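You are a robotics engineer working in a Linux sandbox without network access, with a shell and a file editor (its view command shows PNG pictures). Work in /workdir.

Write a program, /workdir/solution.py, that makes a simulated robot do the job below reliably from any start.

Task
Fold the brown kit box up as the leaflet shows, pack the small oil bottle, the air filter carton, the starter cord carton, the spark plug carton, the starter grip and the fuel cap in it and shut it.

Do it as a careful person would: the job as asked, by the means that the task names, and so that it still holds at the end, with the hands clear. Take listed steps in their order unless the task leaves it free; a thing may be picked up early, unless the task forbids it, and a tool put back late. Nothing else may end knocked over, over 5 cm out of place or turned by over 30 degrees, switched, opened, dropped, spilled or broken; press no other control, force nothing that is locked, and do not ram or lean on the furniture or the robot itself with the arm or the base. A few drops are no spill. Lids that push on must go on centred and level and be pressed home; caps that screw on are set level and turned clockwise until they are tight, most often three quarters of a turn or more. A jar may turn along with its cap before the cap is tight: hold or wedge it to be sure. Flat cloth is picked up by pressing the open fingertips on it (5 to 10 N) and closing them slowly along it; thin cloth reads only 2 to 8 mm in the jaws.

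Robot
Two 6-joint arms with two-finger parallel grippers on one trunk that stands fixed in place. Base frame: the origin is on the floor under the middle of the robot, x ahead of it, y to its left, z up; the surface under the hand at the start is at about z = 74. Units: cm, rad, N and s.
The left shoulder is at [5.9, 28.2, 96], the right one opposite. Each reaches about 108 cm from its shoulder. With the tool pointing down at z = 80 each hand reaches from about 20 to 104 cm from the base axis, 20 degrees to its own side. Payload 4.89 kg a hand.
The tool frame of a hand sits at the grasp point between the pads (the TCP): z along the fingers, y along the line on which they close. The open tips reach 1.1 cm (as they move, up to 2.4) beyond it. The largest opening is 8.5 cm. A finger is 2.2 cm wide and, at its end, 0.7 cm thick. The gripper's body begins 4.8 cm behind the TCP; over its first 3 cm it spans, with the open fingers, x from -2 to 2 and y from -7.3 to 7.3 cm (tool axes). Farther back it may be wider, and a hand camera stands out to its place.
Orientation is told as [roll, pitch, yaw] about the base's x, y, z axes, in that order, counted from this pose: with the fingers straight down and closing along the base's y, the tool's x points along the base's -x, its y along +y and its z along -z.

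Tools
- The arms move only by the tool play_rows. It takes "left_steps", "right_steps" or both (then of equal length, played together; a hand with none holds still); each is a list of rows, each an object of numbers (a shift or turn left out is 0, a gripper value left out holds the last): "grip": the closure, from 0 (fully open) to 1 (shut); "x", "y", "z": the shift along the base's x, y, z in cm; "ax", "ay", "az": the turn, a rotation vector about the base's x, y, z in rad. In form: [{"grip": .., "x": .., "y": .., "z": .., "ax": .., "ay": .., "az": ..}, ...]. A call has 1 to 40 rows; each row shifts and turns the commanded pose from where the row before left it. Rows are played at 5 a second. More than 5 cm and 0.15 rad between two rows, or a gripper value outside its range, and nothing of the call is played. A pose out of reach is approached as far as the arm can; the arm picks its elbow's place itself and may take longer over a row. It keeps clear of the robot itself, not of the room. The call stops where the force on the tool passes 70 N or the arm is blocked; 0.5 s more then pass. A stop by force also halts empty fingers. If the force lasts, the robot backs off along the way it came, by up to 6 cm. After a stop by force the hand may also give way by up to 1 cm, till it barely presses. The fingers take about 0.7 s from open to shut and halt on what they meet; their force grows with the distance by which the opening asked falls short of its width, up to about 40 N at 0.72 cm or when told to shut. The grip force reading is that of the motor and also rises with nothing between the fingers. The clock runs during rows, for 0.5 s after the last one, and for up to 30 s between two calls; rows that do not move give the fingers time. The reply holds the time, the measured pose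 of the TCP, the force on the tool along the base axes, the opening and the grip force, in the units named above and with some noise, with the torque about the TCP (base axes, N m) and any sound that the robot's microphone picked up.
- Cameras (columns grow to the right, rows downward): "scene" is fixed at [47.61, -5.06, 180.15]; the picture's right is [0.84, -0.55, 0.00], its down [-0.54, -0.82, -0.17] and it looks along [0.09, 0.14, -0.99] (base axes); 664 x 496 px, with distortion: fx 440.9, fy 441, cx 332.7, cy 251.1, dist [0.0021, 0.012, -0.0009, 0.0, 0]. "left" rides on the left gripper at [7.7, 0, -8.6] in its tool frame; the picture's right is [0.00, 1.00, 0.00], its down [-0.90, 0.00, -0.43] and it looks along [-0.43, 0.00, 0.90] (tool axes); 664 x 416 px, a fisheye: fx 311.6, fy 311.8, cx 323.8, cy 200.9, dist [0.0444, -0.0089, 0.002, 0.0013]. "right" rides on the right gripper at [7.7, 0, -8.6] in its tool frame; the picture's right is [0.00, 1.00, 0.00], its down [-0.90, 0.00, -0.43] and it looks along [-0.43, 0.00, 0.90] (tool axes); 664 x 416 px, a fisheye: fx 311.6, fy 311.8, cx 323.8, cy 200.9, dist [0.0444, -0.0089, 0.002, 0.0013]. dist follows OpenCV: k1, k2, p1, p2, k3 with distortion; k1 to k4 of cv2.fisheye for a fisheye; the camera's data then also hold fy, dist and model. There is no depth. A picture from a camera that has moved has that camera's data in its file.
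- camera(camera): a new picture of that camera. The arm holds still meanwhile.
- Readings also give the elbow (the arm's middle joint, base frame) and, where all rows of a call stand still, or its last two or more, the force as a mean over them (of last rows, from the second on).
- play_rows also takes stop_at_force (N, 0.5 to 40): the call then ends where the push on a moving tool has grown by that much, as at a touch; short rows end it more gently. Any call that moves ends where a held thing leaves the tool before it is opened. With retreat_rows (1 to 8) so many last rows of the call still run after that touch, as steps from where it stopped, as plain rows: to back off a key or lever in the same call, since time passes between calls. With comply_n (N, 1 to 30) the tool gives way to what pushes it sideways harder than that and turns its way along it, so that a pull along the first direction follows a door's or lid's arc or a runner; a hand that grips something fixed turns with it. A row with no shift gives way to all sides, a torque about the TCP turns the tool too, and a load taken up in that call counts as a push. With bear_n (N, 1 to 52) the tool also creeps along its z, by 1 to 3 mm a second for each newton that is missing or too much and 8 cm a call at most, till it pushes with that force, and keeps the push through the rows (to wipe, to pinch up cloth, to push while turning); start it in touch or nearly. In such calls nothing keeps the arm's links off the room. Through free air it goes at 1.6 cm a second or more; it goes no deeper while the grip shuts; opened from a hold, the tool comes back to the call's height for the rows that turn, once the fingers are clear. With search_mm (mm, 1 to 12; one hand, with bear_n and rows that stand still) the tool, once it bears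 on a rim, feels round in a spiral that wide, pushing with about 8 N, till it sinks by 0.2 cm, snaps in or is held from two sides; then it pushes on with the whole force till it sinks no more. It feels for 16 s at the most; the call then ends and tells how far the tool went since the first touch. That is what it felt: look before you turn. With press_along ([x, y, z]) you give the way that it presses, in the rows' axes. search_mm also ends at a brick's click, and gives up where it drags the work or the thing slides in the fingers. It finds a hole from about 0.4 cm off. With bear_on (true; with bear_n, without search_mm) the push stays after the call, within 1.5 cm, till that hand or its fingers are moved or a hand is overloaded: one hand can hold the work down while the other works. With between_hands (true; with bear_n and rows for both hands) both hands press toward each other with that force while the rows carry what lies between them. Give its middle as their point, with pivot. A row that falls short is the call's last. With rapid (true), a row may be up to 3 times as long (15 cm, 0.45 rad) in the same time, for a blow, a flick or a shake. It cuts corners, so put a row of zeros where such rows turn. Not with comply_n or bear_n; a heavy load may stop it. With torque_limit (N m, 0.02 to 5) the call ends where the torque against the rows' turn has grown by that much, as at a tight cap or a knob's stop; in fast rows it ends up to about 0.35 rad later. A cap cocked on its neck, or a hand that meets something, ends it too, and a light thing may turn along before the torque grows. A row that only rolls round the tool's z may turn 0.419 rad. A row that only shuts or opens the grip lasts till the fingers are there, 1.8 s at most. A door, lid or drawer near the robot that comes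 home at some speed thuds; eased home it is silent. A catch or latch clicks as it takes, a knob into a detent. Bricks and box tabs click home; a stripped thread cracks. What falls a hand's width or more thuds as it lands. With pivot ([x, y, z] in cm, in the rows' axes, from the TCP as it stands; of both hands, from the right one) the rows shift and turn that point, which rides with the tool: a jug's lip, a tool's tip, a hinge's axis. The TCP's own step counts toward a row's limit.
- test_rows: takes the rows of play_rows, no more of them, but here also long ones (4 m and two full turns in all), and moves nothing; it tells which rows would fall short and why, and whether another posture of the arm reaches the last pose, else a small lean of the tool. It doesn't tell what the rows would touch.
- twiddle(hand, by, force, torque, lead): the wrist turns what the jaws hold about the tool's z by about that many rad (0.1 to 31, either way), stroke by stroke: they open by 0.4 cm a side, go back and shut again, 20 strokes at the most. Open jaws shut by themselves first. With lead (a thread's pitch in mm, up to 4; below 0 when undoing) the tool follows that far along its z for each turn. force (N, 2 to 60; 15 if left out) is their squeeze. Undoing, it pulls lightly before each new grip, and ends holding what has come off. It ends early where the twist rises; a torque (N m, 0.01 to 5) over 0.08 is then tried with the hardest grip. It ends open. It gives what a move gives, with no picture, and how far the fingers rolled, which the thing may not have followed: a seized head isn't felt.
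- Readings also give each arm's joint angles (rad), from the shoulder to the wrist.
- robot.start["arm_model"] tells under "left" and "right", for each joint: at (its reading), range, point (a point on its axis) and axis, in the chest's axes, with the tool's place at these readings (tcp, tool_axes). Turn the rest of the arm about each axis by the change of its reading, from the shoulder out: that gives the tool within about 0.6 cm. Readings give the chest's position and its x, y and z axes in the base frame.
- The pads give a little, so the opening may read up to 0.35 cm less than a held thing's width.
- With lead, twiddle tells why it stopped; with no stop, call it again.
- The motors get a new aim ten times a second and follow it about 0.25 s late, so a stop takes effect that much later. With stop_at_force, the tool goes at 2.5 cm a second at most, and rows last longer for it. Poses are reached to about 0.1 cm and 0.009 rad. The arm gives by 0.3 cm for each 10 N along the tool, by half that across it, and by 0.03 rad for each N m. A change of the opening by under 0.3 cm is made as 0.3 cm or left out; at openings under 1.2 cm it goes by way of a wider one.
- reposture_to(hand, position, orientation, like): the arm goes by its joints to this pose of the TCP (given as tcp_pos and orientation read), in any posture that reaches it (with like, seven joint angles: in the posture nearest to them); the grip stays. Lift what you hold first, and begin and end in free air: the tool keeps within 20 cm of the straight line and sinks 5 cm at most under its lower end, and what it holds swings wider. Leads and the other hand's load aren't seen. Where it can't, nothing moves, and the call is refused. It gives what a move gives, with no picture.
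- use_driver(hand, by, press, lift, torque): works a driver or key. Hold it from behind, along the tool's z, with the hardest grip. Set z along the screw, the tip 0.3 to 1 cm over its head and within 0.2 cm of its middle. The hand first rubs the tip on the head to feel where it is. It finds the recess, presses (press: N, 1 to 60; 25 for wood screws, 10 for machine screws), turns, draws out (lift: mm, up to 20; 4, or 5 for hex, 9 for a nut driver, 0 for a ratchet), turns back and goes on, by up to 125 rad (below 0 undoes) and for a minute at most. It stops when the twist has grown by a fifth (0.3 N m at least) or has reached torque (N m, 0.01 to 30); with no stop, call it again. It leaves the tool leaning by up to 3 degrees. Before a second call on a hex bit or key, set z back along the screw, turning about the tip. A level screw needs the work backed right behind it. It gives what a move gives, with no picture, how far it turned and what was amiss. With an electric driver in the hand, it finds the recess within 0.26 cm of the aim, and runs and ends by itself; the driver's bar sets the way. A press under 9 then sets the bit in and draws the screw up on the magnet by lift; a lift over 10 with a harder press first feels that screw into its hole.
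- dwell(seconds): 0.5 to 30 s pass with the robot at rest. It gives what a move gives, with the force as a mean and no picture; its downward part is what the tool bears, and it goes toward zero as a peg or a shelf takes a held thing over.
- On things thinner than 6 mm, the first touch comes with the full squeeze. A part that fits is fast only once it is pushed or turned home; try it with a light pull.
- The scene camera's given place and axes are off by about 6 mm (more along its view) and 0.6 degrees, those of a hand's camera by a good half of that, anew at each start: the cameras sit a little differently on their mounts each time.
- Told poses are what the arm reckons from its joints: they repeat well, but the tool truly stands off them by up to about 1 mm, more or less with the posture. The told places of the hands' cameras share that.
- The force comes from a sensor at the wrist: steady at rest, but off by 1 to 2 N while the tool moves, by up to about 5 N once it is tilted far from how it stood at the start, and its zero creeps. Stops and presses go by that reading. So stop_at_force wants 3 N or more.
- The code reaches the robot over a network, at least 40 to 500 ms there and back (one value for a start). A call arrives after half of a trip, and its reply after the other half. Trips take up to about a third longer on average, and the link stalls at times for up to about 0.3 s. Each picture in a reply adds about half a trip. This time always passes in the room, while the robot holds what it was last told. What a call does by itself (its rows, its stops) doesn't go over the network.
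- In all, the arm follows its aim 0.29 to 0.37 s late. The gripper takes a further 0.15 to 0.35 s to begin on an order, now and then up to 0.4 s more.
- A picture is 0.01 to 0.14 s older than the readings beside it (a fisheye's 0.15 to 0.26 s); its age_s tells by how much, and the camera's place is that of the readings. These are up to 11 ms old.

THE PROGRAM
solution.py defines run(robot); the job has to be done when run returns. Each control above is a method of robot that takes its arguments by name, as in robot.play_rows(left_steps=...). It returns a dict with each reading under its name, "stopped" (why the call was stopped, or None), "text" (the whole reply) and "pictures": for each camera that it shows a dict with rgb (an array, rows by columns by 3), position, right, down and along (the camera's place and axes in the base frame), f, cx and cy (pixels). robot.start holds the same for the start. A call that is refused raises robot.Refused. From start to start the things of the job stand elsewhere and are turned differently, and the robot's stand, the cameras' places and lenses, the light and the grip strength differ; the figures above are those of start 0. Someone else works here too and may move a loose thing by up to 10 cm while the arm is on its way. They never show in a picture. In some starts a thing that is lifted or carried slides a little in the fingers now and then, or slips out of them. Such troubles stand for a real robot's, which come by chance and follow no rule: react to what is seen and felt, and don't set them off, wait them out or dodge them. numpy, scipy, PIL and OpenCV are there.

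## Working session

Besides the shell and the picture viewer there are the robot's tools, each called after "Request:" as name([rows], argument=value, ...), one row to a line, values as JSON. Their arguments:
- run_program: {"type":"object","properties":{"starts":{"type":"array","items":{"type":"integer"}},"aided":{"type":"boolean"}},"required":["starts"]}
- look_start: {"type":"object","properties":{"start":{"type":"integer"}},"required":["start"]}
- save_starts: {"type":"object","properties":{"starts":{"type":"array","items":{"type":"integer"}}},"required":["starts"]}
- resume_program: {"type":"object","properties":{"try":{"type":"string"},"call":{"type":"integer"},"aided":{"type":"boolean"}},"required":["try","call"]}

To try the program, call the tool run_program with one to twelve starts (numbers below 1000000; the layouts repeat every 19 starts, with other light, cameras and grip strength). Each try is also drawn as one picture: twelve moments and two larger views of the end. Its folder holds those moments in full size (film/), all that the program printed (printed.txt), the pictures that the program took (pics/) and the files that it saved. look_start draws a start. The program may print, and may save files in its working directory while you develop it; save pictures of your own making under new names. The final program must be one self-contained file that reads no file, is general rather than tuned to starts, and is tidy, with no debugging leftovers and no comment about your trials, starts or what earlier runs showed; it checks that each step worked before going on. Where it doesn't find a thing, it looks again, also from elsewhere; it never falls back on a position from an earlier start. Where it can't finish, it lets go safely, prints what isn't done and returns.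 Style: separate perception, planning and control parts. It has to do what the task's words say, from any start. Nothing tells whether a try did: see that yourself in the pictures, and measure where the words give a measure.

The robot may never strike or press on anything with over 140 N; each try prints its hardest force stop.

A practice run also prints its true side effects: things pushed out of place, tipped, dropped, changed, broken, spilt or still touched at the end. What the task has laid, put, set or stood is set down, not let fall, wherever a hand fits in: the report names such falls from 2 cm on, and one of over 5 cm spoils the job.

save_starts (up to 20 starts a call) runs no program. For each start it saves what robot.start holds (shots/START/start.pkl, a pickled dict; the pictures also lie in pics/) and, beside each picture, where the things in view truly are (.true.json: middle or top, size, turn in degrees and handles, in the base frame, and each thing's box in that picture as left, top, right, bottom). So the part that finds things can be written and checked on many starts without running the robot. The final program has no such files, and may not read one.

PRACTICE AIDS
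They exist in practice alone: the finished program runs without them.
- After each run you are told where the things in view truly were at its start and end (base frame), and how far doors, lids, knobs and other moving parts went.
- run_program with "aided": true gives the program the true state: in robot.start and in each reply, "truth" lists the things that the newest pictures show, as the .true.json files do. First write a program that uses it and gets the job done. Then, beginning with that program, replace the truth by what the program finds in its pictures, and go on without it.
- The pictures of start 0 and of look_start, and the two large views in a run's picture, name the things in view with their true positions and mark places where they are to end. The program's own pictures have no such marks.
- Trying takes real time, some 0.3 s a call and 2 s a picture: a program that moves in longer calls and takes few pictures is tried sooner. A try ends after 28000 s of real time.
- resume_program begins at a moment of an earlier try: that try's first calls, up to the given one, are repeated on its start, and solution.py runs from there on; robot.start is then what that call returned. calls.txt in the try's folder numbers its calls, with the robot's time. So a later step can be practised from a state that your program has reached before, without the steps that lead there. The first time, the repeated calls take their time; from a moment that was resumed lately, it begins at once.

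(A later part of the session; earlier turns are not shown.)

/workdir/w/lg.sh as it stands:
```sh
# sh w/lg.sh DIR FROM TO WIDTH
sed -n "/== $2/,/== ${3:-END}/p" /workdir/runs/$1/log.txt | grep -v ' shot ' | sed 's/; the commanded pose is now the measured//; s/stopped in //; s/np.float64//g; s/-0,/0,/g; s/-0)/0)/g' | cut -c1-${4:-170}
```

```bash
cd /workdir; sh w/lg.sh 067_start108 pack END 200 | tail -120
```

```text
>> find starter cord carton 0.1,-0.1,0/0.95 (array([-27.12, -35.07,   1.  ]), 58, 0)
>> grasps 16 (Hold(width=3.0, along=0.0, across=0.0, twist=0.0), 4.6)
#162  426s L(-27.2,-35.0,5.3) F(-1,0,0) g4.6/0 
#163  428s L(-27.2,-35.0,2.8) F(0,0,0) g4.6/0 
#164  430s L(-27.2,-35.0,2.8) F(0,0,1) g3.0/23 
#165  436s L(-5.9,-2.8,10.9) F(0,0,-1) g3.0/23 
>> inhand starter cord carton [0.01 0.07 1.81] planned 0.0 tilt 0
#167  437s L(-6.0,-2.9,11.4) F(0,-1,-1) g3.0/23 
#168  442s L(-6.0,-2.9,3.2) F(0,0,0) g3.0/23 
#169  444s L(-6.0,-2.9,3.2) F(0,0,0) g3.7/0 
#170  446s L(-5.9,-2.9,12.1) F(0,-1,-1) g3.6/0 
#171  449s L(-0.0,-9.0,28.1) F(1,1,-1) g8.5/0 R(0.0,19.5,28.0) F(0,0,0) g8.5/0 
>> sharpen True err(0.1,0.2,0.5) [1.0]
>> find starter cord carton 0.1,-0.3,1/0.93 (array([-5.97, -2.92,  1.3 ]), 90, 0)
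#174  452s R(-0.7,49.6,24.0) F(0,0,0) g8.5/0 
#175  457s L(0.4,-29.7,13.0) F(0,0,0) g8.5/0 
>> find spark plug carton -0.0,0.2,0/0.92 (array([  0.35, -29.68,   1.1 ]), -17, 0)
>> grasps 10 (Hold(width=2.2, along=0.0, across=0.0, twist=0.0), 3.8000000000000003)
#177  460s L(0.4,-29.9,5.6) F(-1,0,0) g3.8/0 
#178  462s L(0.4,-29.9,2.9) F(0,0,0) g3.8/0 
#179  464s L(0.4,-29.9,2.9) F(0,0,0) g2.2/27 
#180  468s L(1.6,-2.2,10.9) F(0,-1,-1) g2.2/27 
>> inhand spark plug carton [-0.13 -0.04  1.72] planned 0.0 tilt 0
#182  470s L(1.6,-2.2,11.3) F(0,0,-1) g2.2/27 
#183  474s L(1.7,-2.2,3.2) F(0,0,-1) g2.2/27 
#184  476s L(1.7,-2.2,3.2) F(0,0,0) g2.9/0 
#185  478s L(1.7,-2.2,12.0) F(-1,0,-1) g2.9/0 
#186  480s L(0.0,-9.0,28.0) F(-1,0,-1) g8.5/0 R(-0.0,19.5,28.0) F(0,1,0) g8.5/0 
>> sharpen True err(0.1,0.2,0.5) [0.97]
>> find spark plug carton 0.0,-0.1,0/0.83 (array([ 1.67, -2.03,  1.4 ]), -90, 0)
#189  484s L(-2.9,-34.4,24.0) F(-1,0,0) g8.5/0 
#190  488s R(-28.8,40.7,12.9) F(0,1,0) g8.5/0 
>> find starter grip 0.4,-0.1,2/0.84 (array([-28.53,  40.48,   0.9 ]), -69, 0)
>> grasps 10 (Hold(width=3.0, along=0.0, across=0.0, twist=0.0), 4.6)
#192  490s R(-28.9,40.6,5.2) F(0,0,0) g4.7/0 
#193  492s R(-28.9,40.6,2.9) F(0,0,0) g4.7/0 
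#194  494s R(-28.9,40.6,2.9) F(0,0,0) g3.0/25 
#195  500s R(-8.6,4.0,12.5) F(0,0,-1) g2.3/0 !! row 25 (right hand): the held thing left the toolheard: thud 
#196  501s R(-8.6,3.9,22.0) F(0,0,-1) g2.3/0 
#197  504s L(0.0,-9.0,28.0) F(-1,-1,-1) g8.5/0 R(-0.0,19.5,28.0) F(0,0,0) g8.5/0 
>> sharpen True err(0.1,0.2,0.6) [0.99]
>> find starter grip NONE (array([-14.28,   6.64,   0.9 ]), 62, 0)
#200  506s L(0.0,-9.0,28.0) F(0,-1,-1) g8.5/0 R(0.0,19.5,28.0) F(0,0,0) g8.5/0 
#201  512s L(-17.6,-14.0,35.9) F(1,0,0) g8.5/0 R(-16.5,30.1,35.9) F(0,0,-1) g8.5/0 
#204  516s L(-7.9,-16.3,38.0) F(0,0,-1) g8.5/0 R(-6.5,31.7,38.1) F(0,0,0) g8.5/0 
#207  520s L(-18.1,-24.0,36.1) F(0,0,-1) g8.5/0 R(-16.2,40.0,35.9) F(0,0,0) g8.5/0 
#210  524s R(-0.6,49.5,24.0) F(0,0,0) g8.5/0 
#211  529s L(-14.6,-13.5,5.6) F(0,0,1) g0.0/34 
#212  533s L(-14.0,10.5,5.5) F(0,0,0) g0.0/34 
#213  536s L(-14.0,10.5,3.8) F(-1,1,1) g0.0/34 !! row 8 (left hand): the force on the tool changed by as much as was asked; the commanded p box=(52.6, 7.7, 74.1, -179.0, 0)
#214  543s L(-14.4,-8.4,5.7) F(0,0,0) g0.0/33 llw=96 bw=33 box=(50.0, 16.0, 74.1, -147.0, 0)
#215  546s L(-14.6,-13.5,24.0) F(0,0,0) g0.0/34 
#216  548s L(-0.1,-9.0,28.1) F(-1,-1,-1) g8.5/0 R(0.0,19.5,28.0) F(0,0,0) g8.5/0 
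>> sharpen False err(2.4,8.5,-31.4) [0.19]
>> sharpen True err(-0.0,-0.0,-0.7) [0.99]
#219  551s L(0.1,-9.0,27.9) F(-1,0,-1) g8.5/0 R(-0.1,19.5,28.0) F(0,0,0) g8.5/0 
>> sharpen True err(-0.1,0.1,-0.2) [1.0]
#222  553s L(0.1,-9.2,27.9) F(-1,0,0) g8.5/0 R(0.2,19.4,28.0) F(-1,0,0) g8.5/0 
#223  560s L(-19.9,5.8,35.9) F(0,0,-1) g8.5/0 R(3.9,42.7,36.2) F(0,0,0) g8.5/0 
#226  564s L(-12.7,-1.3,37.9) F(-1,0,0) g8.5/0 R(13.4,39.0,38.0) F(-1,0,-1) g8.5/0 
#229  568s L(-25.4,-2.8,36.0) F(0,0,-1) g8.5/0 R(9.3,51.0,36.0) F(0,0,0) g8.5/0 
#232  573s R(29.7,49.8,24.0) F(0,0,0) g8.5/0 
#233  577s L(-21.0,4.0,5.7) F(-1,0,0) g0.0/32 
#234  579s L(-16.1,11.5,5.7) F(-1,0,0) g0.0/31 
#235  582s L(-16.2,11.5,3.5) F(0,0,0) g0.0/32 
#236  585s L(-18.3,8.1,5.7) F(0,0,0) g0.0/32 
#237  588s L(-21.0,3.9,24.0) F(0,0,-1) g0.0/31 
#238  591s L(0.0,-9.0,28.0) F(-1,0,-1) g8.5/0 R(-0.0,19.5,28.0) F(0,0,0) g8.5/0 
>> sharpen True err(-0.1,0.1,-0.3) [0.99]
#241  592s L(0.0,-9.0,28.0) F(-1,0,0) g8.5/0 R(-0.1,19.5,28.0) F(0,0,-1) g8.5/0 
#242  599s L(-20.0,5.7,36.0) F(0,0,0) g8.5/0 R(3.8,42.7,35.9) F(0,-1,0) g8.5/0 
#245  603s L(-12.6,-1.4,38.0) F(0,0,0) g8.5/0 R(13.3,38.9,38.0) F(0,0,0) g8.5/0 
#248  607s L(-25.5,-2.8,35.9) F(0,0,-1) g8.5/0 R(9.2,51.1,36.0) F(0,0,0) g8.5/0 
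#251  612s R(29.7,49.8,24.0) F(-1,0,0) g8.5/0 
#252  617s L(-19.3,7.0,12.8) F(0,0,0) g8.5/0 
>> find starter grip#0 -0.1,0.2,0/0.90 (array([-19.28,   6.96,   0.9 ]), -37, 0)
#254  619s R(29.7,49.8,24.0) F(0,0,0) g8.5/0 
#255  621s L(-19.3,6.7,12.8) F(0,0,0) g8.5/0 
>> find starter grip#0 -0.2,0.2,0/0.89 (array([-19.28,   6.96,   0.9 ]), -37, 0)
>> grasps 10 (Hold(width=3.0, along=0.0, across=0.0, twist=0.0), 4.6)
#257  624s L(-19.3,6.7,5.2) F(-1,0,0) g4.6/0 
#258  626s L(-19.3,6.7,3.0) F(0,-1,-1) g4.6/0 
#259  628s L(-19.3,6.7,3.0) F(0,0,0) g3.0/26 
#260  632s L(6.1,-3.1,11.0) F(0,0,-1) g3.0/26 
>> inhand starter grip [-0.19  0.01  2.03] planned 0.0 tilt 0
#262  633s L(6.0,-3.0,11.4) F(0,0,-1) g3.0/26 
#263  638s L(6.0,-2.9,3.3) F(0,-1,0) g3.0/25 !! row 19 (left hand): the force on the tool changed by as much as was asked; the commanded  
#264  640s L(6.0,-2.9,3.3) F(0,-1,0) g3.7/0 
#265  642s L(6.0,-3.0,12.0) F(0,0,-1) g3.7/0 
#266  645s L(0.0,-9.1,28.0) F(0,0,-1) g8.5/0 R(-0.0,19.4,28.0) F(0,0,0) g8.5/0 
>> sharpen True err(-0.0,0.1,-0.3) [1.0]
>> find starter grip#0 0.1,-0.3,0/0.75 (array([ 5.98, -2.71,  1.2 ]), -90, 0)
#269  648s L(-15.8,-20.9,23.9) F(0,0,0) g8.5/0 
#270  654s R(21.8,48.3,12.7) F(0,0,0) g8.5/0 
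>> find fuel cap -0.0,-0.2,0/0.93 (array([21.88, 48.17,  1.  ]), -9, 0)
>> grasps 24 (Hold(width=4.1, along=0.0, across=0.0, twist=0), 5.699999999999999)
#272  657s R(22.0,48.4,5.4) F(0,0,0) g5.7/0 
#273  659s R(22.0,48.4,2.8) F(0,0,0) g5.7/0 
#274  661s R(22.0,48.3,2.8) F(-1,0,0) g4.0/20 
#275  669s R(-2.0,-2.3,12.5) F(0,0,-1) g4.0/21 
>> inhand fuel cap [-0.1   0.03  1.72] planned 0.0 tilt 0
#277  671s R(-1.9,-2.3,12.9) F(0,0,-1) g4.0/20 
#278  676s R(-2.0,-2.3,3.1) F(0,1,0) g4.0/20 !! row 22 (right hand): the force on the tool changed by as much as was asked; the commanded 
#279  678s R(-2.0,-2.3,3.1) F(0,1,-1) g4.8/0 
#280  680s R(-1.9,-2.3,12.0) F(0,0,0) g4.8/0 
#281  684s L(-0.0,-9.0,28.0) F(0,-1,0) g8.5/0 R(0.1,19.4,27.9) F(-1,0,0) g8.5/0 
>> sharpen True err(-0.1,0.1,-0.2) [1.0]
>> find fuel cap -0.0,-0.0,0/0.95 (array([-2.07, -2.3 ,  1.3 ]), -7, 0)
>> find oil bottle -0.2,0.0,0/0.89 (array([-4.71,  3.2 ,  1.3 ]), 2, 0)
>> find air filter carton 0.1,-0.3,1/0.88 (array([6.15, 2.52, 1.3 ]), 0, 0)
>> find starter cord carton 0.1,-0.1,0/0.94 (array([-5.86, -2.84,  1.3 ]), -90, 0)
>> find spark plug carton 0.1,-0.1,1/0.80 (array([ 1.7 , -1.99,  1.4 ]), 89, 0)
>> find starter grip#0 0.2,-0.3,0/0.74 (array([ 5.98, -2.73,  1.2 ]), -90, 0)
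>> find fuel cap -0.0,-0.0,0/0.95 (array([-2.07, -2.3 ,  1.3 ]), -7, 0)
== shut_lid call 283 t 684 err(-0.1,0.1,-0.2) iw=89 lf=49 wt=90 fw=89 lfe=90 llw=96 rlw=94 ls=90 lbe=88 rfe=90 rs=89 bw=33 rbe=88
#284  689s L(-0.1,-9.6,10.9) F(-1,-1,-1) g0.0/34 !! left hand out of reach, approached as far as the arm can: row 15 (row 15: the arm would meet the robot's body; short by 2.9 cm and 0.0 rad) 
== FAIL shut_lid Trouble("left hand out of reach, approached as far as the arm can: row 15 (row 15: the arm would meet the robot's body; short by 2.9 cm and 0.0 rad)") iw=89 lf=49 wt=90 fw=89 lfe=90 l
#285  692s L(-0.1,-9.6,24.0) F(-1,-1,-1) g1.0/0 
#286  694s R(0.1,19.4,27.9) F(0,0,-1) g8.5/0 
== END t 694 iw=89 lf=49 wt=90 fw=89 lfe=90 llw=96 rlw=94 box=(50.0, 16.0, 74.1, -147.0, 0) ls=90 lbe=88 rfe=90 rs=89 bw=33 rbe=88
```

View /workdir/runs/067_start108/film.png

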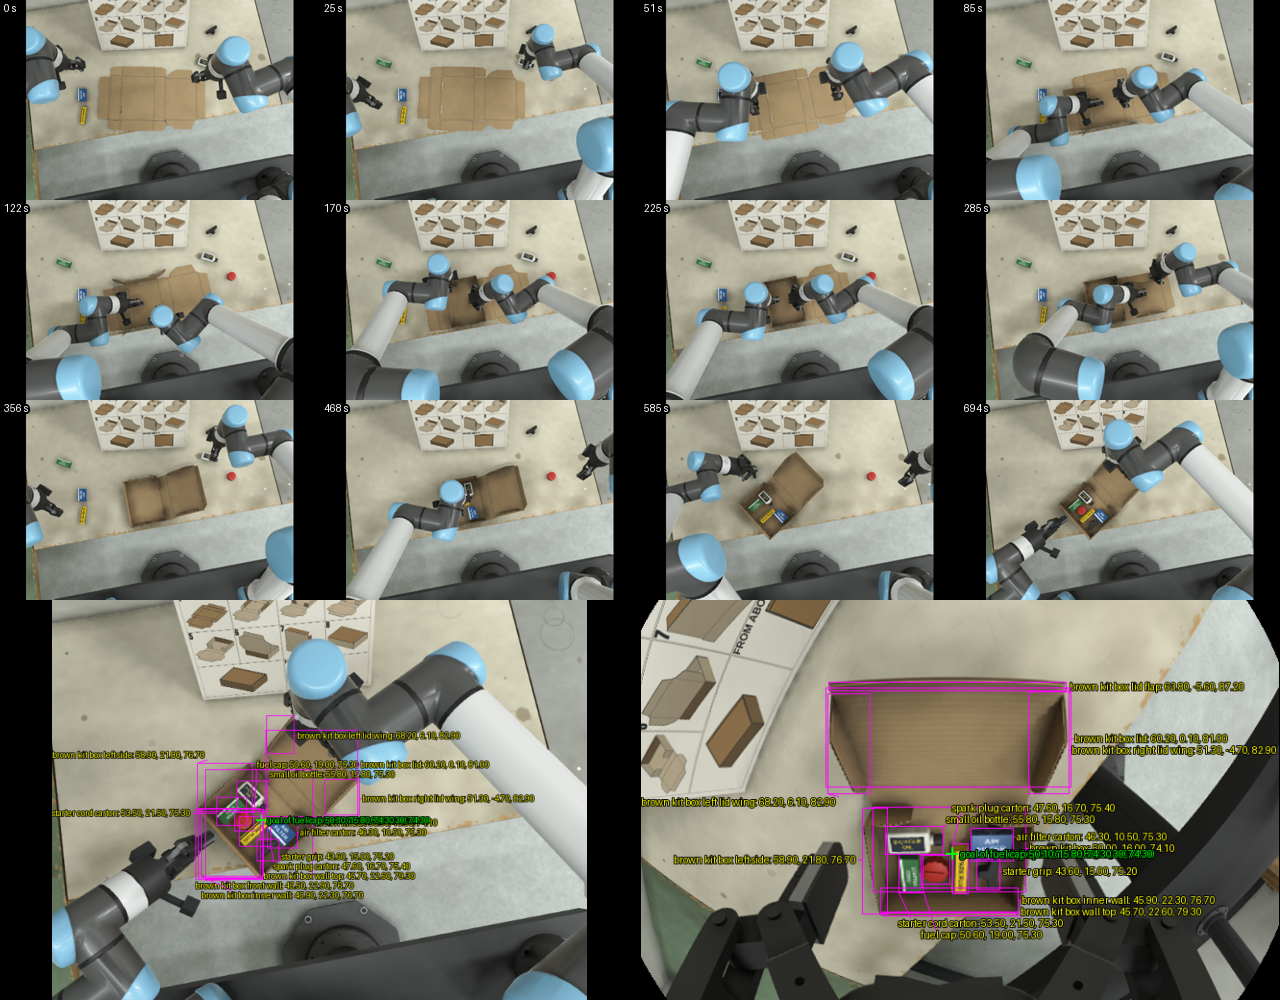

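```bash
cd /workdir; for d in runs/05[3-9]_* runs/06*; do f=$d/log.txt; [ -f $f ] || continue; grep -q '== pack' $f || continue; n=$(grep -c 'held thing left the tool.*thud' $f); echo -n "$(basename $d):$n "; done; echo; grep -h -A8 'held thing left the tool.*thud' runs/05[3-9]_*/log.txt runs/06*/log.txt | grep -E 'thud|>> find' | cut -c1-140 | head -70; ls runs/065_start121; head -5 runs/065_start121/calls.txt
```

```text
053_start54:1 053_start56:0 053_start60:0 053_start61:0 053_start62:0 053_start63:0 053_start65:0 053_start66:0 053_start67:0 053_start68:0 053_start69:0 053_start70:0 056_start108:1 057_start70:0 058_start70:0 059_start70:0 060_start69:0 062_start70:0 063_start75:1 063_start76:0 063_start77:0 063_start78:0 063_start79:0 063_start80:0 063_start81:0 063_start82:0 063_start83:0 063_start84:0 063_start85:1 063_start86:0 064_start70:0 066_start70:0 067_start108:1 067_start121:0 067_start123:0 
#189  481s L(1.0,28.7,21.4) F(0,1,0) g3.5/0 !! stopped in row 20 (left hand): the held thing left the tool; the commanded pose is now the me
#206  520s R(-17.5,38.0,12.5) F(-0,0,-0) g2.3/0 !! stopped in row 10 (right hand): the held thing left the tool; the commanded pose is now t
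>> find starter grip NONE (array([-20.92,  40.52,   0.9 ]), -67, 0)
#15  42s R(7.7,44.3,14.0) F(1,1,0) g7.3/0 !! stopped in row 17 (right hand): the held thing left the tool; the commanded pose is now the mea
>> find air filter carton -0.1,-0.0,0/0.96 (array([ -2.55, -27.27,   1.  ]), -89, 0)
#183  484s R(-17.5,19.2,12.5) F(1,-0,1) g2.3/0 !! stopped in row 13 (right hand): the held thing left the tool; the commanded pose is now th
>> find starter grip NONE (array([-17.62,  22.13,   0.9 ]), -1, 0)
#188  471s L(2.3,-13.6,11.0) F(-0,1,-1) g3.6/0 !! stopped in row 15 (left hand): the held thing left the tool; the commanded pose is now the
>> find air filter carton NONE (array([  0.76, -20.01,   1.  ]), 2, 0)
#195  500s R(-8.6,4.0,12.5) F(-0,0,-1) g2.3/0 !! stopped in row 25 (right hand): the held thing left the tool; the commanded pose is now the
>> find starter grip NONE (array([-14.28,   6.64,   0.9 ]), 62, 0)
calls.txt
film
film.png
pics
printed.txt
solution.py
1 1.6 s play_rows
2 5.3 s play_rows
3 5.4 s camera
4 5.5 s camera
5 9.3 s play_rows
```

```bash
cd /workdir; sh w/lg.sh 067_start123 pack shut_lid 150 | grep -E '>>|!!|==' | grep -v 'inhand\|sharpen True' | head -60; sh w/lg.sh 067_start121 pack shut_lid 150 | grep -E '>>|!!|==' | grep -v 'inhand\|sharpen True' | head -40
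```

```text
== pack call 142 t 424 err(0.3,0.0,0.2) iw=90 rfe=90 wt=89 fw=89 rs=89 rbe=89 rlw=94 lfe=90 lf=18 bw=35 llw=96 lbe=89 ls=89
>> find oil bottle -0.1,-0.0,0/0.97 (array([-23.11,  36.32,   1.  ]), 80, 0)
>> grasps 8 (Hold(width=3.6, along=-0.7, across=0.0, twist=0.0), 5.2)
>> find oil bottle -0.0,0.0,-1/0.88 (array([-4.79,  2.98,  1.3 ]), 1, 0)
>> find air filter carton 0.0,-0.0,0/0.96 (array([ -0.47, -31.23,   1.  ]), 8, 0)
>> grasps 16 (Hold(width=4.2, along=0.0, across=0.0, twist=0.0), 5.800000000000001)
>> find air filter carton -0.1,-0.0,1/0.89 (array([6.05, 2.65, 1.3 ]), 0, 0)
>> find starter cord carton 0.1,-0.0,0/0.93 (array([-27.34, -43.78,   1.  ]), 84, 0)
>> grasps 16 (Hold(width=3.0, along=0.0, across=0.0, twist=0.0), 4.6)
>> find starter cord carton 0.1,-0.2,0/0.92 (array([-6.01, -2.89,  1.3 ]), -89, 0)
>> find spark plug carton 0.1,-0.0,0/0.93 (array([-12.36, -33.05,   1.1 ]), 47, 0)
>> grasps 10 (Hold(width=2.2, along=0.0, across=0.0, twist=0.0), 3.8000000000000003)
#197  569s L(-4.4,-15.5,11.0) F(-1,0,0) g1.6/0 !! row 15 (left hand): the held thing left the tool  
>> find spark plug carton NONE (array([ -6.08, -19.06,   1.1 ]), -14, 0)
>> find spark plug carton -0.0,0.0,0/0.93 (array([ -6.08, -19.06,   1.1 ]), -14, 0)
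>> find spark plug carton 0.0,0.0,0/0.93 (array([ -6.08, -19.06,   1.1 ]), -14, 0)
>> grasps 10 (Hold(width=2.2, along=0.0, across=0.0, twist=0.0), 3.8000000000000003)
>> find spark plug carton -0.1,-0.1,0/0.92 (array([  0.21, -15.41,   1.1 ]), -13, 0)
>> find spark plug carton 0.0,-0.1,0/0.91 (array([  0.21, -15.41,   1.1 ]), -13, 0)
>> grasps 10 (Hold(width=2.2, along=0.0, across=0.0, twist=0.0), 3.8000000000000003)
#234  648s L(1.6,-2.1,3.3) F(-1,1,0) g2.2/24 !! row 19 (left hand): the force on the tool changed by as much as was asked; the commanded  
>> find spark plug carton 0.0,-0.1,1/0.82 (array([ 1.64, -2.23,  1.4 ]), 90, 0)
>> find starter grip -0.1,0.1,0/0.90 (array([ 5.52, 41.19,  0.9 ]), 39, 0)
>> grasps 10 (Hold(width=3.0, along=0.0, across=0.0, twist=0.0), 4.6)
>> find starter grip -0.1,-0.4,1/0.79 (array([ 5.89, -3.08,  1.2 ]), 90, 0)
>> find fuel cap 0.0,0.1,0/0.96 (array([-4.14, 41.58,  1.1 ]), 79, 0)
>> grasps 24 (Hold(width=4.1, along=0.0, across=0.0, twist=0), 5.699999999999999)
>> find fuel cap -0.1,0.2,0/0.93 (array([-2.09, -2.26,  1.3 ]), 51, 0)
>> find oil bottle -0.1,0.0,0/0.87 (array([-4.88,  3.2 ,  1.3 ]), 3, 0)
>> find air filter carton -0.1,0.5,-3/0.90 (array([6.02, 2.66, 1.3 ]), 0, 0)
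>> find starter cord carton 0.1,-0.2,0/0.95 (array([-6.01, -2.88,  1.3 ]), -89, 0)
>> find spark plug carton 0.1,-0.2,1/0.81 (array([ 1.51, -2.34,  1.4 ]), 89, 0)
>> find starter grip -0.0,-0.3,0/0.80 (array([ 5.89, -3.04,  1.2 ]), 90, 0)
>> find fuel cap -0.1,0.2,0/0.93 (array([-2.09, -2.26,  1.3 ]), 51, 0)
== shut_lid call 269 t 735 err(-0.1,0.0,0.2) iw=90 rfe=90 wt=89 fw=89 rs=89 rbe=89 rlw=94 lfe=90 lf=48 bw=35 llw=96 lbe=89 ls=89
== pack call 155 t 399 err(0.2,0.1,-0.3) lf=18 llw=96 rlw=94 bw=34 lbe=88 rfe=90 rbe=88 lfe=90 fw=89 wt=90 ls=89 iw=89 rs=89
>> find oil bottle 0.0,0.0,0/0.97 (array([-6.95, 39.55,  1.  ]), 24, 0)
>> grasps 8 (Hold(width=3.6, along=-0.7, across=0.0, twist=0.0), 5.2)
>> find oil bottle 0.0,-0.1,-1/0.81 (array([-4.53,  2.98,  1.3 ]), 1, 0)
>> find air filter carton 0.1,-0.0,0/0.95 (array([  6.83, -34.32,   1.  ]), -10, 0)
>> grasps 16 (Hold(width=4.2, along=0.0, across=0.0, twist=0.0), 5.800000000000001)
>> find air filter carton -0.2,-0.1,2/0.88 (array([6.27, 2.68, 1.3 ]), 0, 0)
>> find starter cord carton -0.0,-0.1,0/0.93 (array([-12.25, -35.52,   1.  ]), -81, 0)
>> grasps 16 (Hold(width=3.0, along=0.0, across=0.0, twist=0.0), 4.6)
>> find starter cord carton 0.1,-0.3,0/0.95 (array([-5.94, -2.87,  1.3 ]), 89, 0)
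>> find spark plug carton 0.0,0.1,0/0.93 (array([-11.48, -48.68,   1.1 ]), 54, 0)
>> grasps 10 (Hold(width=2.2, along=0.0, across=0.0, twist=0.0), 3.8000000000000003)
>> find spark plug carton 0.1,-0.2,1/0.82 (array([ 1.81, -2.13,  1.4 ]), 90, 0)
>> find starter grip -0.0,-0.1,0/0.90 (array([ 3.01, 42.36,  0.9 ]), 26, 0)
>> grasps 10 (Hold(width=3.0, along=0.0, across=0.0, twist=0.0), 4.6)
>> find starter grip -0.1,-0.5,0/0.80 (array([ 6. , -3.1,  1.2]), 90, 0)
>> find fuel cap -0.0,-0.1,0/0.96 (array([-16.15,  33.61,   1.1 ]), -59, 0)
>> grasps 18 (Hold(width=4.1, along=0.0, across=0.0, twist=0), 5.699999999999999)
>> find fuel cap 0.0,-0.1,0/0.93 (array([-2.02, -2.31,  1.3 ]), -88, 0)
>> find oil bottle 0.0,0.0,1/0.78 (array([-4.63,  3.23,  1.3 ]), 2, 0)
>> find air filter carton -0.1,0.4,-3/0.93 (array([6.26, 2.65, 1.3 ]), 0, 0)
>> find starter cord carton 0.1,-0.4,0/0.95 (array([-5.93, -2.85,  1.3 ]), 89, 0)
>> find spark plug carton -0.1,0.2,-4/0.82 (array([ 1.58, -2.07,  1.4 ]), 89, 0)
>> find starter grip -0.2,-0.4,0/0.80 (array([ 5.97, -3.05,  1.2 ]), -90, 0)
>> find fuel cap 0.0,-0.1,0/0.93 (array([-2.02, -2.31,  1.3 ]), -88, 0)
== shut_lid call 248 t 609 err(-0.0,0.0,-0.0) lf=49 llw=96 rlw=94 bw=34 lbe=88 rfe=90 rbe=88 lfe=90 fw=89 wt=90 ls=89 iw=89 rs=89
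```

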